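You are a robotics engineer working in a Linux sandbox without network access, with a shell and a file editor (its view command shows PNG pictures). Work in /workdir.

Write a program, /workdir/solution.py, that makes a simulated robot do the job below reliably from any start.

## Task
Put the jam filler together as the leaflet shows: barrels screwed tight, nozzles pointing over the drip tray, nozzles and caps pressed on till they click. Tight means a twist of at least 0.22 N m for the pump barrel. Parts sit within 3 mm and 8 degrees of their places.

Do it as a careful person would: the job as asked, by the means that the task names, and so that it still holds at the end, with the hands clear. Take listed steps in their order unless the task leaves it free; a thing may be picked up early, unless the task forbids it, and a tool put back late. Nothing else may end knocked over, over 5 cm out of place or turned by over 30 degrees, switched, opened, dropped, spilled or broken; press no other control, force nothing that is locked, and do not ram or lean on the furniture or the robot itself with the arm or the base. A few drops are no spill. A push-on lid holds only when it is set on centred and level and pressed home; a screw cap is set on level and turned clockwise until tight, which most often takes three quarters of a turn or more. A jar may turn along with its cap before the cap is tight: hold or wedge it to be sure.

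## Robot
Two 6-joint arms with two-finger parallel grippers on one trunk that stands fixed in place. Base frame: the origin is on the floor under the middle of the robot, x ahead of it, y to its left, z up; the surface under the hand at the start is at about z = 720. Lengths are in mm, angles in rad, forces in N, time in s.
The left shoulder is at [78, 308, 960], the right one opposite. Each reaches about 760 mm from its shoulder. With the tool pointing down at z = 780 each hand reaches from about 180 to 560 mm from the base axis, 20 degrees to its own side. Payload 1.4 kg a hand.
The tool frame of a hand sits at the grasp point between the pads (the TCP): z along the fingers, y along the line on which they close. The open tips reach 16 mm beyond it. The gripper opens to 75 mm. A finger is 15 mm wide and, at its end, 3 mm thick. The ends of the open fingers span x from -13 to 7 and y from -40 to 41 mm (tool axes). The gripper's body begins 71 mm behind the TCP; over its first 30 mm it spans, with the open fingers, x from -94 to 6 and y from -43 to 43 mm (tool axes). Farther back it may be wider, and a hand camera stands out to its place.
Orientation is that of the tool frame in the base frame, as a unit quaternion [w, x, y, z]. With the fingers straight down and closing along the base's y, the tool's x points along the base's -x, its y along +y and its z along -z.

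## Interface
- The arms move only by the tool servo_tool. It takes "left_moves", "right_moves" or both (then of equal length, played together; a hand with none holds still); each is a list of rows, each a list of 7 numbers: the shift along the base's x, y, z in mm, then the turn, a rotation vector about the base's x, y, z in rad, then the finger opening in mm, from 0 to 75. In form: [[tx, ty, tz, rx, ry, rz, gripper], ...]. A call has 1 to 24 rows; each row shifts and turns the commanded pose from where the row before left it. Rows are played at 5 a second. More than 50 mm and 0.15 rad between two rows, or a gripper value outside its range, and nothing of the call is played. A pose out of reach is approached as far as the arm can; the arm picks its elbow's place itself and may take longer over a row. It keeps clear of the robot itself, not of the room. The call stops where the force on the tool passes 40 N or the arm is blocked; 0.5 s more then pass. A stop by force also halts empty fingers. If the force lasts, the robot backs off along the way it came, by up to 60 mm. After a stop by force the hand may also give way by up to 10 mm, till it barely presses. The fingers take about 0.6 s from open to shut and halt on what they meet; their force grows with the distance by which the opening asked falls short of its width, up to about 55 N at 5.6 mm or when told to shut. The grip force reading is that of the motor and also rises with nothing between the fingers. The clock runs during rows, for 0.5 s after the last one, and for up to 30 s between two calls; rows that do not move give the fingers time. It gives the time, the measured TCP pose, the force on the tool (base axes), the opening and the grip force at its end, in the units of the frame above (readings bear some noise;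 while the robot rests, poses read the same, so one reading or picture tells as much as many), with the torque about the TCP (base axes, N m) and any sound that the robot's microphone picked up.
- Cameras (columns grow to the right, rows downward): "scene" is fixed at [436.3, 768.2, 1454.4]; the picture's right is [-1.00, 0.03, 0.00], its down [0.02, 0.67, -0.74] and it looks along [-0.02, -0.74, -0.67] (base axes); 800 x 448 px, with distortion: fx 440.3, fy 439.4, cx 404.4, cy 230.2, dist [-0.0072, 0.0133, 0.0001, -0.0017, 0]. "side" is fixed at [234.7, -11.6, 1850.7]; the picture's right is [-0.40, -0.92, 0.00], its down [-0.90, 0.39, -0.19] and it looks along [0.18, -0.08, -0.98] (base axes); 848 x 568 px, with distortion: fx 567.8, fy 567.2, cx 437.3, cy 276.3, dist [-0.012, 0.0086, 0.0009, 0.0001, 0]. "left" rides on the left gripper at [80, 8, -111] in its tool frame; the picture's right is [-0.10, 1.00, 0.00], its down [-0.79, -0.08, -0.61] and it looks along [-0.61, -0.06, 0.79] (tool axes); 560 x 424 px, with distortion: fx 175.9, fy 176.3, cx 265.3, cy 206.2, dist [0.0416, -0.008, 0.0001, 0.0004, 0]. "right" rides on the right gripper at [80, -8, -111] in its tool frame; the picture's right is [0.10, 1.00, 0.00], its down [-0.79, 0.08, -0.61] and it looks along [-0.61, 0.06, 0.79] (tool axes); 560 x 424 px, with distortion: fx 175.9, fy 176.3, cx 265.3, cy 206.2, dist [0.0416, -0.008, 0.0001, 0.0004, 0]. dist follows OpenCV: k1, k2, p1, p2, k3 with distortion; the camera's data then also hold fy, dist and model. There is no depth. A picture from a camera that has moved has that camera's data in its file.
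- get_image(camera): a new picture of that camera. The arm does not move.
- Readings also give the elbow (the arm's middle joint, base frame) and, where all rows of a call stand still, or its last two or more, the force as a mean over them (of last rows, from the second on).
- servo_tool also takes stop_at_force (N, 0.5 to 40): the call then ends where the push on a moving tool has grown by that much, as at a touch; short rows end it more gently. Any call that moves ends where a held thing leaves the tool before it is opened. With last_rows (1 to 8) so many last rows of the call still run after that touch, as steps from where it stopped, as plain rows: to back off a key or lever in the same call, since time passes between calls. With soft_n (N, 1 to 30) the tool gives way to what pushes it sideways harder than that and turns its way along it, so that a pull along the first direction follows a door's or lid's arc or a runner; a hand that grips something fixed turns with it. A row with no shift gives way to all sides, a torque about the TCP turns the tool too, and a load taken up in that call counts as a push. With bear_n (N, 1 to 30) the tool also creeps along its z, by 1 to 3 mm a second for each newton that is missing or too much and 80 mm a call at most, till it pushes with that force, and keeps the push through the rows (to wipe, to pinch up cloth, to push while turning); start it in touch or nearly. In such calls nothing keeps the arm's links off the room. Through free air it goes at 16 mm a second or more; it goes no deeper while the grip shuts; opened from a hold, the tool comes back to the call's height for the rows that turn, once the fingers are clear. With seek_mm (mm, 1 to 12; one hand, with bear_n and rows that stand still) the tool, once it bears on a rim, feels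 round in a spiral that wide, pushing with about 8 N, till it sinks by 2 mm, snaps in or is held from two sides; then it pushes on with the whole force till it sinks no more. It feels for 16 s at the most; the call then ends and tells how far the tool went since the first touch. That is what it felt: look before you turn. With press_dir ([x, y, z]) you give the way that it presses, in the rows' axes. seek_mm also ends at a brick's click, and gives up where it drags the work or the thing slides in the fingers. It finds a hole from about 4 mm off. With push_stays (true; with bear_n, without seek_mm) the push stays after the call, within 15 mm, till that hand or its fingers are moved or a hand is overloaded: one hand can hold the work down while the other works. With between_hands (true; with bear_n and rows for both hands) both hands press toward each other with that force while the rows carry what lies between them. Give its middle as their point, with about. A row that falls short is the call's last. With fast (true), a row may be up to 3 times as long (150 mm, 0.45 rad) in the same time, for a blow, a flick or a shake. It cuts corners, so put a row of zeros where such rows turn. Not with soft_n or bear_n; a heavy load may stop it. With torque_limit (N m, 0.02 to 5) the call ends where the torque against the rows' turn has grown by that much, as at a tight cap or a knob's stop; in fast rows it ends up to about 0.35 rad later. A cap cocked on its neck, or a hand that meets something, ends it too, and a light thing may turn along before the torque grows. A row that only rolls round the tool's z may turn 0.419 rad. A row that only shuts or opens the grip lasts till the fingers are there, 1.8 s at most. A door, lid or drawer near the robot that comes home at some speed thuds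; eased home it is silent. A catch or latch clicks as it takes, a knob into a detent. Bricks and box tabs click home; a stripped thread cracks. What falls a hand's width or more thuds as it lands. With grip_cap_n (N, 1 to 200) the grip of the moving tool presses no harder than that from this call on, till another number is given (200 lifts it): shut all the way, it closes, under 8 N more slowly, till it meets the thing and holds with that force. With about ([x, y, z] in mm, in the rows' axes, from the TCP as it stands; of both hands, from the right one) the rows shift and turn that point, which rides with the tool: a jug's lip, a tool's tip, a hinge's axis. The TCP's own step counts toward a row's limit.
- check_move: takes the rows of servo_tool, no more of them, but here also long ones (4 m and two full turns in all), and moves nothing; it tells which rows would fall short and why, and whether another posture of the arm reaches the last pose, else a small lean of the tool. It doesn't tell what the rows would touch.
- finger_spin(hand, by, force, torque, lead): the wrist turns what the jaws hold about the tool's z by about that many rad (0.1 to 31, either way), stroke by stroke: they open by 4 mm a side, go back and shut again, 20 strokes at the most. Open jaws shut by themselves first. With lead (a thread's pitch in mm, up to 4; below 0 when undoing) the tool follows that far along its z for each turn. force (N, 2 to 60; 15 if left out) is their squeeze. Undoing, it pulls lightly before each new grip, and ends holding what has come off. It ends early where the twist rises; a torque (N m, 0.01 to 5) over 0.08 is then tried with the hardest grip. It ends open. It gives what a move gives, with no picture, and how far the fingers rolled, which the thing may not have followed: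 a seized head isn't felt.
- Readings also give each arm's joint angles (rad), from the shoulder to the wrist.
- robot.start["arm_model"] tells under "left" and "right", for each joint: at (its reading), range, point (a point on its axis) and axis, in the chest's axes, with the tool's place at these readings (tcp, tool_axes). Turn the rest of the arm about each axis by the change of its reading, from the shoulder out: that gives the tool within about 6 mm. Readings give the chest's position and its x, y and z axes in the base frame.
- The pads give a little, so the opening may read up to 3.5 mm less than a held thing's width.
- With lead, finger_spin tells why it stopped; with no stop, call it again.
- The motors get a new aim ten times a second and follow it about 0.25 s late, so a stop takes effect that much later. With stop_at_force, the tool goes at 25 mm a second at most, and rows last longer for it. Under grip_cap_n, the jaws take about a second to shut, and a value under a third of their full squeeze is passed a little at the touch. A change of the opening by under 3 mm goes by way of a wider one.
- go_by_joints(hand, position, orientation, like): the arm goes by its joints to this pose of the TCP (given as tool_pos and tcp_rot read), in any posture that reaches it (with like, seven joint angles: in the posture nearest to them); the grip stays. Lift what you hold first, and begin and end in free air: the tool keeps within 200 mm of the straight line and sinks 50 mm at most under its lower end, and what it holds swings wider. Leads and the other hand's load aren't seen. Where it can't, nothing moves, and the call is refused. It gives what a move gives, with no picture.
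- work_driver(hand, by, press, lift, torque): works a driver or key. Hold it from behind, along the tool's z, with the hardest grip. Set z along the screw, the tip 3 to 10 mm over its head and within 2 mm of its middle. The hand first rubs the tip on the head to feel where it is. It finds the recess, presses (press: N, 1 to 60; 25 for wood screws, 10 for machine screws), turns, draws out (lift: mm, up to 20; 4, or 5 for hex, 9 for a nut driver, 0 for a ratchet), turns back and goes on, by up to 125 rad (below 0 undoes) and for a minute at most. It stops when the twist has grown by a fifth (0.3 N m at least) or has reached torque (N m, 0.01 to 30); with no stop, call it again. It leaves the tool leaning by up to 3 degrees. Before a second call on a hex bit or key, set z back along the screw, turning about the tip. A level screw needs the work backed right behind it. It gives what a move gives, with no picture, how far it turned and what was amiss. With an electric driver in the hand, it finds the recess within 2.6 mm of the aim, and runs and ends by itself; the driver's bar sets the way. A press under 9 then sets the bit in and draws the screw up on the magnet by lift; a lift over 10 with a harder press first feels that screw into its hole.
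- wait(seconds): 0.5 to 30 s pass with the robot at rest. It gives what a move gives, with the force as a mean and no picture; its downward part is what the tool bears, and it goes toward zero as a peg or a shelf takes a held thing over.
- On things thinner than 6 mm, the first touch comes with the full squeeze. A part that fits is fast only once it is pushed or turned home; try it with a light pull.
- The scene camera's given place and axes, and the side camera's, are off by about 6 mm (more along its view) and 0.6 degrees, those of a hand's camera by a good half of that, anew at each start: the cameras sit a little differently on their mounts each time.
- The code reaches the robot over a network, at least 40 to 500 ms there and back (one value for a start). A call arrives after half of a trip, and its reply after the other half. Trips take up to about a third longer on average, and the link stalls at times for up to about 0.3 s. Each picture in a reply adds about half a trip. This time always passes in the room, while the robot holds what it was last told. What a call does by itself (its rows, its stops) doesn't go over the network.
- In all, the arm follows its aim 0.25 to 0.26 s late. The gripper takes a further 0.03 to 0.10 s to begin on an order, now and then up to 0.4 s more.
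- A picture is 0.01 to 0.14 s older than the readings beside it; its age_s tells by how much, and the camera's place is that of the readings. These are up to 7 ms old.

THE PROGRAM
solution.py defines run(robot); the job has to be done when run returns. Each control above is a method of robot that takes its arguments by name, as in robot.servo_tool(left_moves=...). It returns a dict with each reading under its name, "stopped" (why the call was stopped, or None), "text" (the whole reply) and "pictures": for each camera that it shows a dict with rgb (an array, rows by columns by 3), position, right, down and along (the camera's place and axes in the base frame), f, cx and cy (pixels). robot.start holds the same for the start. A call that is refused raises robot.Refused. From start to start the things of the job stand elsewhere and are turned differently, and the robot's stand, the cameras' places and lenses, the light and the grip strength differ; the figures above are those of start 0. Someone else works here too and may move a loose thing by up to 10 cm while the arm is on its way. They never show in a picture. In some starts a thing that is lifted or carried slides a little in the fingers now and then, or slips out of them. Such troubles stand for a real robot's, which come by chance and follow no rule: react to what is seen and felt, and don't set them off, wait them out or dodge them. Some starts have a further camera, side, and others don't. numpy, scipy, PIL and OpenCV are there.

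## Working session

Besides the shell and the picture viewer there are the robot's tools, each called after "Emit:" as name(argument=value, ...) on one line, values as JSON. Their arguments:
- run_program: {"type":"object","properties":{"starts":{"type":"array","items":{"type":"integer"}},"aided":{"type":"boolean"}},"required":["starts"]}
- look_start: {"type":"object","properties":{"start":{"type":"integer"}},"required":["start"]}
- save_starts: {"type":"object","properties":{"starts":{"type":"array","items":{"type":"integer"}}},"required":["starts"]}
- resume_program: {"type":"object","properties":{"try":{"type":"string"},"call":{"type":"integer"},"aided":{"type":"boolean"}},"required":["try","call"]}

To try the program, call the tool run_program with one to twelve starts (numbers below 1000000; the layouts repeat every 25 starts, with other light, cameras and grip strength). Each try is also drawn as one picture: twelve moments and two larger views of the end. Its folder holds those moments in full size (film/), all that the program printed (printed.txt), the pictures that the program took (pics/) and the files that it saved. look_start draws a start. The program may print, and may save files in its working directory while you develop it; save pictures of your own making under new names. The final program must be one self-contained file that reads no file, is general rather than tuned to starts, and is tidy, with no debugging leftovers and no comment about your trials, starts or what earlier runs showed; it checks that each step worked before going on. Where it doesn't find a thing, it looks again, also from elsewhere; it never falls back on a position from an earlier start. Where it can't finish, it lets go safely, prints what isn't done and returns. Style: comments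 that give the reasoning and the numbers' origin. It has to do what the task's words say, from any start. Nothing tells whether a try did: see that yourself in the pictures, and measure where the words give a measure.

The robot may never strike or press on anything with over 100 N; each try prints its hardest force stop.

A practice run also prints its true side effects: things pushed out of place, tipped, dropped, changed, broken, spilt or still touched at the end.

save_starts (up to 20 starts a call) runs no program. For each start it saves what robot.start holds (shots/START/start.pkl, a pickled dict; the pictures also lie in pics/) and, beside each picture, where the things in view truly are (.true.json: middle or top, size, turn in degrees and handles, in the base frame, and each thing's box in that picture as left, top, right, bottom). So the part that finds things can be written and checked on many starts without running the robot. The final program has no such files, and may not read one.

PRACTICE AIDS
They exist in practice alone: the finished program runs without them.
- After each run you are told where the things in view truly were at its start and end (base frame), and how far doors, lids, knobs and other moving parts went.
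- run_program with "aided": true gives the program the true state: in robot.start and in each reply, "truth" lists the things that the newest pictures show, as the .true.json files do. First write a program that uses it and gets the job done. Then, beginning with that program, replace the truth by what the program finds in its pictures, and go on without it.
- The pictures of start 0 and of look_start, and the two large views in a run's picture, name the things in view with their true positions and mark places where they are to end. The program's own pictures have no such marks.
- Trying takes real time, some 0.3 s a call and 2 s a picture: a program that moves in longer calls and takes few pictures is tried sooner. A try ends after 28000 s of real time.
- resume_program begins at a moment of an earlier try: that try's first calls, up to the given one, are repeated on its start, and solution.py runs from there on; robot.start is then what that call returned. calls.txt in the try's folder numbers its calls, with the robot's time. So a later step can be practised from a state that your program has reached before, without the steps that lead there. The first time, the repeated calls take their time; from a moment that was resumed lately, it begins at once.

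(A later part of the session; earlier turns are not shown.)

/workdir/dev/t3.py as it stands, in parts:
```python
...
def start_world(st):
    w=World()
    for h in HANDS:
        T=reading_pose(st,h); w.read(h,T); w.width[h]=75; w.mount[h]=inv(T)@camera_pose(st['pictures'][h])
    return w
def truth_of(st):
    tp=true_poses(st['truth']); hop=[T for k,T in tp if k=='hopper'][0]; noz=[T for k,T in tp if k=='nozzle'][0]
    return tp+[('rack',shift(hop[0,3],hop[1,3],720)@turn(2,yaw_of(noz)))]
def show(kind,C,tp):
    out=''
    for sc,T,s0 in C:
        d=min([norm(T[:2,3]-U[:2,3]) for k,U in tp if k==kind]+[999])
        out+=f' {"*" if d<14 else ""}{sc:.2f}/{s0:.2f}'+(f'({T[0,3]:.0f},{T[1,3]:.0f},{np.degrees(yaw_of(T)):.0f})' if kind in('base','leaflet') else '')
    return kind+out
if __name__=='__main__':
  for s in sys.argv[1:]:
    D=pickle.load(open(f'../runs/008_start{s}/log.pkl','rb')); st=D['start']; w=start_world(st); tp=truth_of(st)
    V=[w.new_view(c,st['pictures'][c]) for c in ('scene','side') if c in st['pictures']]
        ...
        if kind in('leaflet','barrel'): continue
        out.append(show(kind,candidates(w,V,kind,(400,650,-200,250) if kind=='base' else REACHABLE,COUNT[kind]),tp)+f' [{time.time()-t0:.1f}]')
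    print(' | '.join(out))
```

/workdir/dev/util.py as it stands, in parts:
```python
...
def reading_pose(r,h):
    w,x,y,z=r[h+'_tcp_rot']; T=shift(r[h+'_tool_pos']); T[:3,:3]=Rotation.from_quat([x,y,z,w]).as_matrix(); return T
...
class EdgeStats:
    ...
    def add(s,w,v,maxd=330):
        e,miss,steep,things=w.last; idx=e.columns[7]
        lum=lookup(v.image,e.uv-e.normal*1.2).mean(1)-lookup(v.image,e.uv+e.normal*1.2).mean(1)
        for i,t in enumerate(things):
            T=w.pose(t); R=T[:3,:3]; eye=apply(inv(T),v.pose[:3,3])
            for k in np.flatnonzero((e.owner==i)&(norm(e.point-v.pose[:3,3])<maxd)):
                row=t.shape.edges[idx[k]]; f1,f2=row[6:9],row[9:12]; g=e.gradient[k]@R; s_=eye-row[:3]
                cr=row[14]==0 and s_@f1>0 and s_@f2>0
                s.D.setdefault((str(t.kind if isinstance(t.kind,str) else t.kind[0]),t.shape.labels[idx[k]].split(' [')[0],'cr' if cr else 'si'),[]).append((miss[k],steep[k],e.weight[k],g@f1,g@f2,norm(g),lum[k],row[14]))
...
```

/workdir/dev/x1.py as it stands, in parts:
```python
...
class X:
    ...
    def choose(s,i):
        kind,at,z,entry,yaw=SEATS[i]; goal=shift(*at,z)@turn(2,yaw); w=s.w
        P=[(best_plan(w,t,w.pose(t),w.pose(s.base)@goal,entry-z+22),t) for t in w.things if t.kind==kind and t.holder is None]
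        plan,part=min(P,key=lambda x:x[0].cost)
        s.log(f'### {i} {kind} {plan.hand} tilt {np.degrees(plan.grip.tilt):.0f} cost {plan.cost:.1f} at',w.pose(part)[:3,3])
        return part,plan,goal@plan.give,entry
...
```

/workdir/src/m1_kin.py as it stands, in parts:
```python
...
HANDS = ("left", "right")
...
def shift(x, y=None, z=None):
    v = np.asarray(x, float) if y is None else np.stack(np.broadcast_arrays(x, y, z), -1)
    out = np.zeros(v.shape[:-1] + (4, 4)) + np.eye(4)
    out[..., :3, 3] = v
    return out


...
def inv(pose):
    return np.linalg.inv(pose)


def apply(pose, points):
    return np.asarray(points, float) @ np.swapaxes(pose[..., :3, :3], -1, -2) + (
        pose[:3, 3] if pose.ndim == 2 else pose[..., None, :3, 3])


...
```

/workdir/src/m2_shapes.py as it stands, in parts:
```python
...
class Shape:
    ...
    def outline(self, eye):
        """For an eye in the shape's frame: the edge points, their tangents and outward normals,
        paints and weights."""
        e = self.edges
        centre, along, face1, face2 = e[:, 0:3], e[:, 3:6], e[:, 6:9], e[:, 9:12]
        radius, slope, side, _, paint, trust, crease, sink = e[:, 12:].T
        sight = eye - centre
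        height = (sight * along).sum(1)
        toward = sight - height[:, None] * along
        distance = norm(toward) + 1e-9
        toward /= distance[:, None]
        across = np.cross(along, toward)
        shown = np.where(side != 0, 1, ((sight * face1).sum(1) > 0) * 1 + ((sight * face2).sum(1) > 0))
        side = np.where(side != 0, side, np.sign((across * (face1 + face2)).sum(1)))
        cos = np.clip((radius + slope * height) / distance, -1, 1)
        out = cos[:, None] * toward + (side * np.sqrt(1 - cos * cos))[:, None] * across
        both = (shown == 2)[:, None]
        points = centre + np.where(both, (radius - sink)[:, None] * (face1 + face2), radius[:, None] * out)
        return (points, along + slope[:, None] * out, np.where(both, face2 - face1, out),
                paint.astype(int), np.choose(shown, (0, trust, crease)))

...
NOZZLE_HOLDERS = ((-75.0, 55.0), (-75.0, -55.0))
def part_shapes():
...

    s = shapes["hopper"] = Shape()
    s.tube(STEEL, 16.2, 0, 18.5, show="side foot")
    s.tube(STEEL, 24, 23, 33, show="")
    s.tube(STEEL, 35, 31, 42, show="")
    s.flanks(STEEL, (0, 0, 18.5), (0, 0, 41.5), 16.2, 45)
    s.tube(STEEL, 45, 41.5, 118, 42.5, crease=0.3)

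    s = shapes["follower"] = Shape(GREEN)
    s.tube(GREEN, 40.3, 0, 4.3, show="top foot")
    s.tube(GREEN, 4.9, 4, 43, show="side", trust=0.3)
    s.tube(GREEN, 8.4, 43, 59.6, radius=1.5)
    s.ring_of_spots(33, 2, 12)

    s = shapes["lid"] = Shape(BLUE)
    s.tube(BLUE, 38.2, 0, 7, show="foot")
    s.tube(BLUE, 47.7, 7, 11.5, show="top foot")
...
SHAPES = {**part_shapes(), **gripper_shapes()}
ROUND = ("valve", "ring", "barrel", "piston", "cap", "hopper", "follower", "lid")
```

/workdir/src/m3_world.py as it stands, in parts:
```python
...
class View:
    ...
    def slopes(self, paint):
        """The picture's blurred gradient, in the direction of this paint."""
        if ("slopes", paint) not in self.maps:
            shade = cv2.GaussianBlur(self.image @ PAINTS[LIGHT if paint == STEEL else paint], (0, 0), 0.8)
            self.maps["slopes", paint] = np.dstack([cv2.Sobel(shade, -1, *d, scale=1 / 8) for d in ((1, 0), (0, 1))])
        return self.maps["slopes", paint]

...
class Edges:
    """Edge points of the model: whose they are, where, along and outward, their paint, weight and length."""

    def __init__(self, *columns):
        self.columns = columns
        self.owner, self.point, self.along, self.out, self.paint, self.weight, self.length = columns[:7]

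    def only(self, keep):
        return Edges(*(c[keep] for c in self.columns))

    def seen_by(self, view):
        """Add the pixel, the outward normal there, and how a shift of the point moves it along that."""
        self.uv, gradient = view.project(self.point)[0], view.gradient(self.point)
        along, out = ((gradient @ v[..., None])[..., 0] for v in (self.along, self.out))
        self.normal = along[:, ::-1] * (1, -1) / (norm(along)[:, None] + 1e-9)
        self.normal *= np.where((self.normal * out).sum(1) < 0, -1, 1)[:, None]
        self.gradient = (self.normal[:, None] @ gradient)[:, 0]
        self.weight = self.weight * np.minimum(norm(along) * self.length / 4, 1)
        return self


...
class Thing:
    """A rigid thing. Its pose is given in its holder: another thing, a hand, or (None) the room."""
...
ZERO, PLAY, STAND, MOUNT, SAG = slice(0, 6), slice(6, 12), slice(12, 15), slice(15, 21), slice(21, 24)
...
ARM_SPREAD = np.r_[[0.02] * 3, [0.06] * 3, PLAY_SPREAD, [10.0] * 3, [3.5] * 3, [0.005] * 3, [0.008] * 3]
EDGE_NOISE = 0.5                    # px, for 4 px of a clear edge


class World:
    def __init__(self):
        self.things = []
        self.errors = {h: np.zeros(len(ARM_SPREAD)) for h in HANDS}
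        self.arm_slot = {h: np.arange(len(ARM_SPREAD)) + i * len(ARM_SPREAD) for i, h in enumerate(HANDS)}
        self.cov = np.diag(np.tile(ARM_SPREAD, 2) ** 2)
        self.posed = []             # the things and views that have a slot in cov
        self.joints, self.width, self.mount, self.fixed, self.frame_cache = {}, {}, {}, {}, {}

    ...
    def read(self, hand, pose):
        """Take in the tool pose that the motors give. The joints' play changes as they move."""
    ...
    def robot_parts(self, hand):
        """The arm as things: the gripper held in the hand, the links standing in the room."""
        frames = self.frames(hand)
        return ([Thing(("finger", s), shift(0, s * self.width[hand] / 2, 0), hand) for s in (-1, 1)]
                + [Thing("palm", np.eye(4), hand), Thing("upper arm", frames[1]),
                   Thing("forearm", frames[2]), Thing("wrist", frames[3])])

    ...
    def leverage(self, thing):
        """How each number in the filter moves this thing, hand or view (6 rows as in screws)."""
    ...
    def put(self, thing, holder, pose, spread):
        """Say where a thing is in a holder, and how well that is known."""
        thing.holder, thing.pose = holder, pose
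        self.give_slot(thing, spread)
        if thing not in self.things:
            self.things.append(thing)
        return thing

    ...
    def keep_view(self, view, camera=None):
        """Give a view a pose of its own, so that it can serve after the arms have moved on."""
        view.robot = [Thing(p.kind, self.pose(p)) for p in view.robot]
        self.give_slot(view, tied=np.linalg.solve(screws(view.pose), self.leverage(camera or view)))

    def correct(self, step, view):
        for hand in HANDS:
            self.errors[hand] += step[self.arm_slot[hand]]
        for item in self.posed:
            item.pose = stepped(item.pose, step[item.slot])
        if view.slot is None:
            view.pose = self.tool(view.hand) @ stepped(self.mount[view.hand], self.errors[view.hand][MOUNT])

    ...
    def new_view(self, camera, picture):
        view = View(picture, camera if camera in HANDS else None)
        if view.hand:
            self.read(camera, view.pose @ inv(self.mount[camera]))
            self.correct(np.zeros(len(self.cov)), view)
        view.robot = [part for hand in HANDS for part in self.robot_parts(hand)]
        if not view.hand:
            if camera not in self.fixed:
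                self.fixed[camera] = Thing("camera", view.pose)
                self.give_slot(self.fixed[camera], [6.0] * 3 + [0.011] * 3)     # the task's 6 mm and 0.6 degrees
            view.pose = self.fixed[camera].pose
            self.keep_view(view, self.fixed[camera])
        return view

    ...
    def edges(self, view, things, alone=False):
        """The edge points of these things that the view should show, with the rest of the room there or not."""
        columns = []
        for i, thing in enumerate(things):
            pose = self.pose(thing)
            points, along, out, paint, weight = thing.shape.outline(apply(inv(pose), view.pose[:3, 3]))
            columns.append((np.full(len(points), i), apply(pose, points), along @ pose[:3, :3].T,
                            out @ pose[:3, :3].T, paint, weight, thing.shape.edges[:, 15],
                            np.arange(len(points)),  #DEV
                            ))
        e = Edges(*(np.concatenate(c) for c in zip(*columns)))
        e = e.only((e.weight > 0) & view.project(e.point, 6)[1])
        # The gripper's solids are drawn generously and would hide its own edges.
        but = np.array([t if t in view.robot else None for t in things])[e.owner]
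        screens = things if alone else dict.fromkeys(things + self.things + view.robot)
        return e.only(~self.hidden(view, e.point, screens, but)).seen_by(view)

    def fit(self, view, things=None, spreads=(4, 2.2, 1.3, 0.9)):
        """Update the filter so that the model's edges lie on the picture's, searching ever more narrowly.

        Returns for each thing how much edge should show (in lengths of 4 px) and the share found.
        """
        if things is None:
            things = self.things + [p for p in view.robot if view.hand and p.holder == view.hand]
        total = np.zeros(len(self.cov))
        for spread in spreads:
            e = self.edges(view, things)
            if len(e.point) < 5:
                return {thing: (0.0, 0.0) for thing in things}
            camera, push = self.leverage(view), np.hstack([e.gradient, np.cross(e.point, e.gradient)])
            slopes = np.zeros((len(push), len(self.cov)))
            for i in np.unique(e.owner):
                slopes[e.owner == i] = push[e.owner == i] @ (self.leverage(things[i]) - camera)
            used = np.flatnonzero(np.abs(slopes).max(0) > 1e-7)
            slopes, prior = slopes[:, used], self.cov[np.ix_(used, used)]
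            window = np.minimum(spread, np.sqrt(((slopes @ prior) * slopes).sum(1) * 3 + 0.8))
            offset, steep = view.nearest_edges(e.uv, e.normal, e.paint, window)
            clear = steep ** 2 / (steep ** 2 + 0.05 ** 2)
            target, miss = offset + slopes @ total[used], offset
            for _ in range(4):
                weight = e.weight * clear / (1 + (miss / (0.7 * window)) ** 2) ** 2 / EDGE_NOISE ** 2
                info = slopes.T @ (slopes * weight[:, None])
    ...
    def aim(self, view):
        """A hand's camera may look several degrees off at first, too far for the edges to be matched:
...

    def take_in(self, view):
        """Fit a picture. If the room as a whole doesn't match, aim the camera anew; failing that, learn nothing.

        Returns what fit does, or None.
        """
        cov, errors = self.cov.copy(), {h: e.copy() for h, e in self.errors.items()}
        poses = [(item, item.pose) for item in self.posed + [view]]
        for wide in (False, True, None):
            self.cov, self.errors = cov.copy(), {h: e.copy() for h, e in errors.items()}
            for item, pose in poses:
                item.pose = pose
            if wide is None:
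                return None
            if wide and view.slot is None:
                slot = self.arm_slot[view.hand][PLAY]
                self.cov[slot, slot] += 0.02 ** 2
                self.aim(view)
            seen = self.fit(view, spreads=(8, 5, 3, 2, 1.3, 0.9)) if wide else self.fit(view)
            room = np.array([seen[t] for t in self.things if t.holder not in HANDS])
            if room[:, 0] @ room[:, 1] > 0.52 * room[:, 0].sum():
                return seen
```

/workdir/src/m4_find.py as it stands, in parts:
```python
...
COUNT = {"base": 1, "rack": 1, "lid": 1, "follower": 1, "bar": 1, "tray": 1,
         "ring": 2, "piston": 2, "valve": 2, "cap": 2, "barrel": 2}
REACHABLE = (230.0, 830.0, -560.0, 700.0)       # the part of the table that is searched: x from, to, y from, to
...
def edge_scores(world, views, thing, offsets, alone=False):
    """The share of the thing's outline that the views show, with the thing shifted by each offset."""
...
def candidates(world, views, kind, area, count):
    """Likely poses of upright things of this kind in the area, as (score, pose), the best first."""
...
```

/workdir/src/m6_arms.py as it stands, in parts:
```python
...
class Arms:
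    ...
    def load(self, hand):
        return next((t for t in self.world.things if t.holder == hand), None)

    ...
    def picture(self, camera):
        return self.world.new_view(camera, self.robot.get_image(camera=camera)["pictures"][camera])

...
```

```bash
cd /workdir; python - <<'E'
import re
def sub(fn,a,b,cnt=1):
    s=open(fn).read(); assert a in s,(fn,a); open(fn,'w').write(s.replace(a,b,cnt))
f='src/m2_shapes.py'
sub(f,'''        """For an eye in the shape's frame: the edge points, their tangents and outward normals,
        paints and weights."""''','''        """For an eye in the shape's frame: the edge points, their tangents and outward normals,
        paints and weights, and which of them are outline rather than crease."""''')
sub(f,"paint.astype(int), np.choose(shown, (0, trust, crease)))","paint.astype(int), np.choose(shown, (0, trust, crease)), shown == 1)")
f='src/m3_world.py'
sub(f,'''    """Edge points of the model: whose they are, where, along and outward, their paint, weight and length."""''','''    """Edge points of the model: whose they are, where, along and outward, their paint, weight and length,
    and whether they are outline."""''')
sub(f,"self.paint, self.weight, self.length = columns[:7]","self.paint, self.weight, self.length, self.outer = columns[:8]")
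sub(f,'''        self.cov = np.diag(np.tile(ARM_SPREAD, 2) ** 2)
''','''        # Blur makes outlines seem a little larger or smaller than they are. Unless that is learnt for each
        # shape, it passes for distance: 0.3 mm on a radius of 15 mm is 3 mm at a hand camera's range.
        self.swell = np.zeros(len(SHAPES))
        self.swell_slot = np.arange(len(SHAPES)) + 2 * len(ARM_SPREAD)
        self.cov = np.diag(np.r_[ARM_SPREAD, ARM_SPREAD, [0.4] * len(SHAPES)] ** 2)
''')
sub(f,'''            self.errors[hand] += step[self.arm_slot[hand]]
''','''            self.errors[hand] += step[self.arm_slot[hand]]
        self.swell = self.swell + step[self.swell_slot]
''')
sub(f,'''            points, along, out, paint, weight = thing.shape.outline(apply(inv(pose), view.pose[:3, 3]))
''','''            points, along, out, paint, weight, outer = thing.shape.outline(apply(inv(pose), view.pose[:3, 3]))
            points = points + self.swell[KINDS.index(thing.kind)] * outer[:, None] * out
''')
sub(f,"paint, weight, thing.shape.edges[:, 15],","paint, weight, thing.shape.edges[:, 15], outer,")
sub(f,'''                slopes[e.owner == i] = push[e.owner == i] @ (self.leverage(things[i]) - camera)
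''','''                own = e.owner == i
                slopes[own] = push[own] @ (self.leverage(things[i]) - camera)
                slopes[own, self.swell_slot[KINDS.index(things[i].kind)]] = ((e.gradient * e.out).sum(1) * e.outer)[own]
''')
sub(f,'''        view.robot = [part for hand in HANDS for part in self.robot_parts(hand)]
''','''        view.robot = [part for hand in HANDS for part in self.robot_parts(hand)]
        self.cov[self.swell_slot, self.swell_slot] += 0.04 ** 2     # it changes with what lies behind the edge
''')
s=open(f).read()
i=s.index('    def take_in')
s=s[:i]+'''    def snapshot(self):
        return (self.cov.copy(), {h: e.copy() for h, e in self.errors.items()}, self.swell,
                [(item, item.pose) for item in self.posed])

    def restore(self, snapshot, view):
        cov, errors, self.swell, poses = snapshot
        self.cov, self.errors = cov.copy(), {h: e.copy() for h, e in errors.items()}
        for item, pose in poses:
            item.pose = pose
        self.correct(np.zeros(len(cov)), view)

    def take_in(self, view, anew=False):
        """Fit a picture. If what stands in the room doesn't match, search more widely, and with anew aim the
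        camera afresh as well. Returns what fit does, or None (and learns nothing) where all that fails."""
        before = self.snapshot()
        for level in range(3 if anew and view.hand else 2):
            if level and view.hand:
                slot = self.arm_slot[view.hand][PLAY]
                self.cov[slot, slot] += (0.01 * level) ** 2
            if level == 2:
                self.aim(view)
            seen = self.fit(view, spreads=WIDE if level else NARROW)
            due, share = np.array([seen[t] for t in self.things if t.holder not in HANDS]).T
            due = np.minimum(due, 40)           # no single thing is to decide, since it may have been moved
            self.level = level  #DEV
            if due @ share > 0.5 * due.sum():
                return seen
            self.restore(before, view)
'''
s=s.replace("def fit(self, view, things=None, spreads=(4, 2.2, 1.3, 0.9)):","def fit(self, view, things=None, spreads=NARROW):")
s=s.replace("EDGE_NOISE = 0.5                    # px, for 4 px of a clear edge\n","EDGE_NOISE = 0.5                    # px, for 4 px of a clear edge\nNARROW, WIDE = (4, 2.2, 1.3, 0.9), (8, 5, 3, 2, 1.3, 0.9)       # px; how far edges are looked for, round by round\n")
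open(f,'w').write(s)
sub('src/m2_shapes.py',"ROUND = (","KINDS = list(SHAPES)\nROUND = (")
sub('dev/util.py',"idx=e.columns[7]","idx=e.columns[8]")
E
cat > dev/t6.py <<'E'
from t3 import *
import resource
def add(w,V,kind,T,spread=(6,6,.3,.003,.003,.05)):
    t=w.put(Thing(kind,None),None,T,spread); new=[t]
    if kind=='rack':
        new+=[w.put(Thing(k,None),t,shift(*a),[.7,.7,.5,.01,.01,.03]) for k,a in (('hopper',(0,0,8)),)+tuple(('nozzle',(*h,10)) for h in NOZZLE_HOLDERS)]
    for v in V: w.fit(v,new)
    return t
if __name__=='__main__':
  for s in sys.argv[1:]:
    D=pickle.load(open(f'../runs/008_start{s}/log.pkl','rb')); st=D['start']; w=start_world(st); tp=truth_of(st); t0=time.time()
    L=[l for l in D['L'] if l['cam']!='side']
    def view(l):
        for h in HANDS: w.read(h,reading_pose(l['read'],h))
        return w.new_view(l['cam'],l['pic'])
    V=[view(L[0])]; out=[]
    for kind in ('base','lid','follower','rack','ring','piston','valve'):
        C=candidates(w,V,kind,(400,650,-200,250) if kind=='base' else REACHABLE,COUNT[kind]); out.append(show(kind,C[:3],tp))
        for c in C[:COUNT[kind]]: add(w,V,kind,c[1],(25,25,.3,.003,.003,.05))
    print('start',s,' | '.join(out),f'[{time.time()-t0:.1f}]'); out=[]
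    for l in L[1:7]:
        v=view(l); r=w.take_in(v,True); out.append(f"{w.level if r else 'X'}")
        if r: w.keep_view(v); V.append(v)
    print('   ',out,[(t.kind[:3],round(edge_scores(w,V,t,np.zeros((1,3)))[0],2)) for t in w.things].__repr__().replace('np.float64','').replace("'",''),f'[{time.time()-t0:.1f}]'); out=[]
    for kind in ('bar','tray','cap','barrel'):
        C=candidates(w,V,kind,REACHABLE,COUNT[kind]); out.append(show(kind,C[:4],tp)+f'[{time.time()-t0:.1f}]')
        for c in C[:COUNT[kind]]: add(w,V,kind,c[1])
    print('   ',' | '.join(out),resource.getrusage(0).ru_maxrss//1000,'MB',flush=True)
E
cd dev; export OMP_NUM_THREADS=1 OPENBLAS_NUM_THREADS=1; (python t6.py 25 26 27 28 > /tmp/o1 2>&1 & python t6.py 29 30 31 32 > /tmp/o2 2>&1; wait); cat /tmp/o1 /tmp/o2
```

```text
start 25 base 0.57/0.57(504,-52,0) 0.56/0.50(502,-52,-1) 0.56/0.50(502,-53,-2) | lid *0.66/0.71 0.05/0.19 0.05/0.19 | follower *0.54/0.63 0.14/0.19 0.06/0.25 | rack *0.40/0.58 0.16/0.60 0.15/0.53 | ring *0.67/0.88 *0.66/0.87 0.29/0.69 | piston *0.40/0.71 *0.39/0.69 0.09/0.16 | valve *0.45/0.88 *0.43/0.90 0.16/0.71 [6.8]
    ['2', '1', '0', '0', '0', '0'] [(bas, (0.62)), (lid, (0.73)), (fol, (0.6)), (rac, (0.62)), (hop, (0.52)), (noz, (0.67)), (noz, (0.64)), (rin, (0.74)), (rin, (0.76)), (pis, (0.53)), (pis, (0.44)), (val, (0.52)), (val, (0.5))] [10.5]
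    bar *0.64/0.96 0.22/0.72 0.20/0.68 0.18/0.68[13.7] | tray *0.79/0.54 0.51/0.40 0.50/0.39 0.18/0.36[17.5] | cap *0.78/0.91 *0.74/0.89 0.41/0.68 0.38/0.68[18.8] | barrel *0.56/0.50 0.30/0.29 0.30/0.30 0.29/0.27[24.3] 264 MB
start 26 base 0.54/0.48(498,-64,1) 0.53/0.51(498,-64,0) 0.53/0.55(499,-65,0) | lid *0.66/0.71 0.06/0.19 0.05/0.19 | follower *0.58/0.71 0.14/0.20 0.06/0.25 | rack *0.38/0.75 *0.36/0.74 0.21/0.73 | ring *0.69/0.89 *0.66/0.89 0.36/0.80 | piston *0.43/0.77 *0.41/0.70 0.32/0.17 | valve *0.45/0.91 *0.44/0.91 0.16/0.58 [5.8]
    ['2', '2', '0', '0', '0', '0'] [(bas, (0.64)), (lid, (0.73)), (fol, (0.64)), (rac, (0.67)), (hop, (0.56)), (noz, (0.66)), (noz, (0.64)), (rin, (0.77)), (rin, (0.74)), (pis, (0.52)), (pis, (0.53)), (val, (0.58)), (val, (0.64))] [9.5]
    bar *0.67/0.94 0.23/0.72 0.21/0.72 0.19/0.70[12.3] | tray *0.77/0.61 0.43/0.44 0.37/0.45 0.21/0.39[15.8] | cap *0.79/0.95 *0.78/0.92 0.31/0.72 0.23/0.73[17.2] | barrel *0.55/0.43 *0.47/0.32 *0.47/0.41 0.35/0.37[22.7] 293 MB
start 27 base 0.65/0.52(517,-6,1) 0.64/0.61(517,-6,0) 0.62/0.52(518,-6,-1) | lid *0.67/0.71 0.14/0.19 0.08/0.19 | follower *0.56/0.71 0.13/0.24 0.11/0.19 | rack *0.43/0.81 0.20/0.81 0.11/0.68 | ring *0.70/0.87 *0.65/0.89 0.18/0.43 | piston *0.46/0.69 *0.43/0.71 0.31/0.21 | valve *0.49/0.89 *0.44/0.89 0.14/0.70 [5.8]
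    ['1', '0', '0', '0', '0', '0'] [(bas, (0.61)), (lid, (0.74)), (fol, (0.64)), (rac, (0.64)), (hop, (0.55)), (noz, (0.64)), (noz, (0.61)), (rin, (0.73)), (rin, (0.8)), (pis, (0.54)), (pis, (0.47)), (val, (0.62)), (val, (0.62))] [8.0]
    bar *0.62/0.96 0.26/0.70 0.26/0.70 0.26/0.70[10.9] | tray *0.77/0.62 0.39/0.47 0.38/0.46 0.15/0.39[14.5] | cap *0.76/0.92 *0.71/0.93 0.45/0.68 0.40/0.69[15.7] | barrel *0.57/0.52 *0.56/0.49 *0.55/0.53 0.41/0.40[21.3] 312 MB
start 28 base 0.64/0.63(505,12,0) 0.63/0.56(505,12,1) 0.63/0.52(505,10,-1) | lid *0.66/0.71 0.05/0.19 0.05/0.19 | follower *0.55/0.70 0.11/0.20 0.08/0.24 | rack *0.43/0.80 *0.42/0.80 0.24/0.80 | ring *0.68/0.88 *0.66/0.90 0.17/0.39 | piston *0.40/0.79 0.35/0.30 *0.33/0.82 | valve *0.46/0.90 *0.44/0.91 0.18/0.70 [5.8]
    ['1', '0', '0', '0', '0', '0'] [(bas, (0.6)), (lid, (0.74)), (fol, (0.63)), (rac, (0.66)), (hop, (0.55)), (noz, (0.63)), (noz, (0.58)), (rin, (0.76)), (rin, (0.77)), (pis, (0.51)), (pis, (0.23)), (val, (0.6)), (val, (0.57))] [7.9]
    bar *0.60/0.96 0.26/0.71 0.22/0.70 0.21/0.69[10.7] | tray *0.78/0.58 0.33/0.43 0.28/0.35 0.17/0.35[14.6] | cap *0.77/0.92 *0.74/0.93 0.30/0.73 0.26/0.71[15.8] | barrel *0.56/0.56 *0.51/0.48 0.40/0.39 0.38/0.30[21.1] 312 MB
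start 29 base 0.59/0.55(517,-56,1) 0.59/0.47(517,-56,2) 0.58/0.57(517,-58,0) | lid *0.66/0.71 0.19/0.22 0.12/0.21 | follower *0.52/0.58 0.19/0.19 0.08/0.27 | rack *0.43/0.78 *0.43/0.79 0.27/0.79 | ring *0.72/0.89 *0.67/0.90 0.20/0.47 | piston *0.48/0.82 *0.39/0.82 0.31/0.20 | valve *0.48/0.91 *0.44/0.90 0.22/0.65 [6.6]
    ['2', '1', '0', '0', '0', '0'] [(bas, (0.6)), (lid, (0.73)), (fol, (0.64)), (rac, (0.67)), (hop, (0.57)), (noz, (0.65)), (noz, (0.59)), (rin, (0.78)), (rin, (0.79)), (pis, (0.55)), (pis, (0.45)), (val, (0.57)), (val, (0.63))] [10.1]
    bar *0.62/0.96 0.28/0.70 0.23/0.69 0.21/0.70[13.3] | tray *0.79/0.61 0.41/0.46 0.38/0.46 0.19/0.35[17.0] | cap *0.77/0.94 *0.75/0.90 0.42/0.69 0.29/0.70[18.2] | barrel *0.51/0.47 *0.48/0.37 0.38/0.33 0.33/0.37[23.8] 266 MB
start 30 base 0.57/0.45(478,-29,2) 0.56/0.54(478,-29,2) 0.55/0.52(480,-29,1) | lid *0.65/0.71 0.15/0.32 0.07/0.21 | follower 0.56/0.68 0.13/0.25 0.09/0.22 | rack 0.40/0.78 0.33/0.78 0.16/0.78 | ring *0.69/0.90 *0.67/0.90 0.17/0.44 | piston *0.44/0.80 *0.40/0.75 | valve *0.47/0.90 0.41/0.84 0.18/0.75 [6.2]
    ['2', '0', '0', '0', '0', '0'] [(bas, (0.6)), (lid, (0.74)), (fol, (0.6)), (rac, (0.64)), (hop, (0.54)), (noz, (0.63)), (noz, (0.63)), (rin, (0.79)), (rin, (0.78)), (pis, (0.47)), (pis, (0.57)), (val, (0.62)), (val, (0.61))] [8.9]
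    bar *0.64/0.95 0.28/0.72 0.23/0.72 0.22/0.73[11.7] | tray *0.77/0.59 0.41/0.44 0.38/0.36 0.18/0.35[15.1] | cap *0.77/0.94 *0.76/0.95 0.32/0.76 0.30/0.68[16.4] | barrel *0.45/0.40 *0.44/0.43 0.33/0.33 0.29/0.27[21.8] 295 MB
start 31 base 0.66/0.50(456,151,1) 0.65/0.47(456,151,2) 0.63/0.60(456,150,2) | lid *0.68/0.71 0.06/0.24 0.05/0.21 | follower 0.22/0.17 0.18/0.18 0.09/0.17 | rack 0.45/0.80 0.23/0.80 0.16/0.49 | ring *0.69/0.90 *0.65/0.43 0.12/0.19 | piston *0.40/0.51 *0.39/0.82 0.33/0.60 | valve *0.43/0.22 0.26/0.40 0.19/0.34 [6.1]
    ['2', '2', '0', '0', '0', '0'] [(bas, (0.63)), (lid, (0.7)), (fol, (0.08)), (rac, (0.69)), (hop, (0.59)), (noz, (0.66)), (noz, (0.64)), (rin, (0.76)), (rin, (0.82)), (pis, (0.57)), (pis, (0.5)), (val, (0.59)), (val, (0.12))] [9.8]
    bar *0.71/0.95 0.15/0.46 0.14/0.45 0.13/0.50[12.8] | tray *0.80/0.58 0.49/0.41 0.47/0.41 0.31/0.44[16.2] | cap *0.78/0.94 *0.71/0.93 0.45/0.69 0.28/0.68[17.4] | barrel *0.53/0.33 *0.53/0.50 0.46/0.45 0.38/0.31[23.2] 305 MB
start 32 base 0.53/0.36(474,-35,-1) 0.52/0.49(474,-35,0) 0.52/0.41(474,-35,1) | lid *0.63/0.71 0.16/0.18 0.15/0.18 | follower *0.56/0.72 0.09/0.17 0.08/0.19 | rack *0.45/0.90 0.30/0.51 0.12/0.51 | ring *0.71/0.84 *0.70/0.85 0.31/0.76 | piston *0.55/0.76 *0.52/0.72 0.26/0.62 | valve *0.50/0.87 *0.48/0.75 0.22/0.68 [6.0]
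    ['0', '2', '0', '0', '0', '0'] [(bas, (0.56)), (lid, (0.72)), (fol, (0.61)), (rac, (0.62)), (hop, (0.57)), (noz, (0.62)), (noz, (0.59)), (rin, (0.8)), (rin, (0.79)), (pis, (0.6)), (pis, (0.49)), (val, (0.65)), (val, (0.65))] [8.9]
    bar *0.69/0.96 0.22/0.74 0.21/0.73 0.19/0.72[11.8] | tray *0.78/0.68 0.45/0.49 0.45/0.50 0.39/0.54[15.1] | cap *0.77/0.92 *0.70/0.95 0.67/0.70 0.43/0.71[16.3] | barrel *0.48/0.40 *0.46/0.42 0.40/0.28 0.39/0.30[21.8] 305 MB
```

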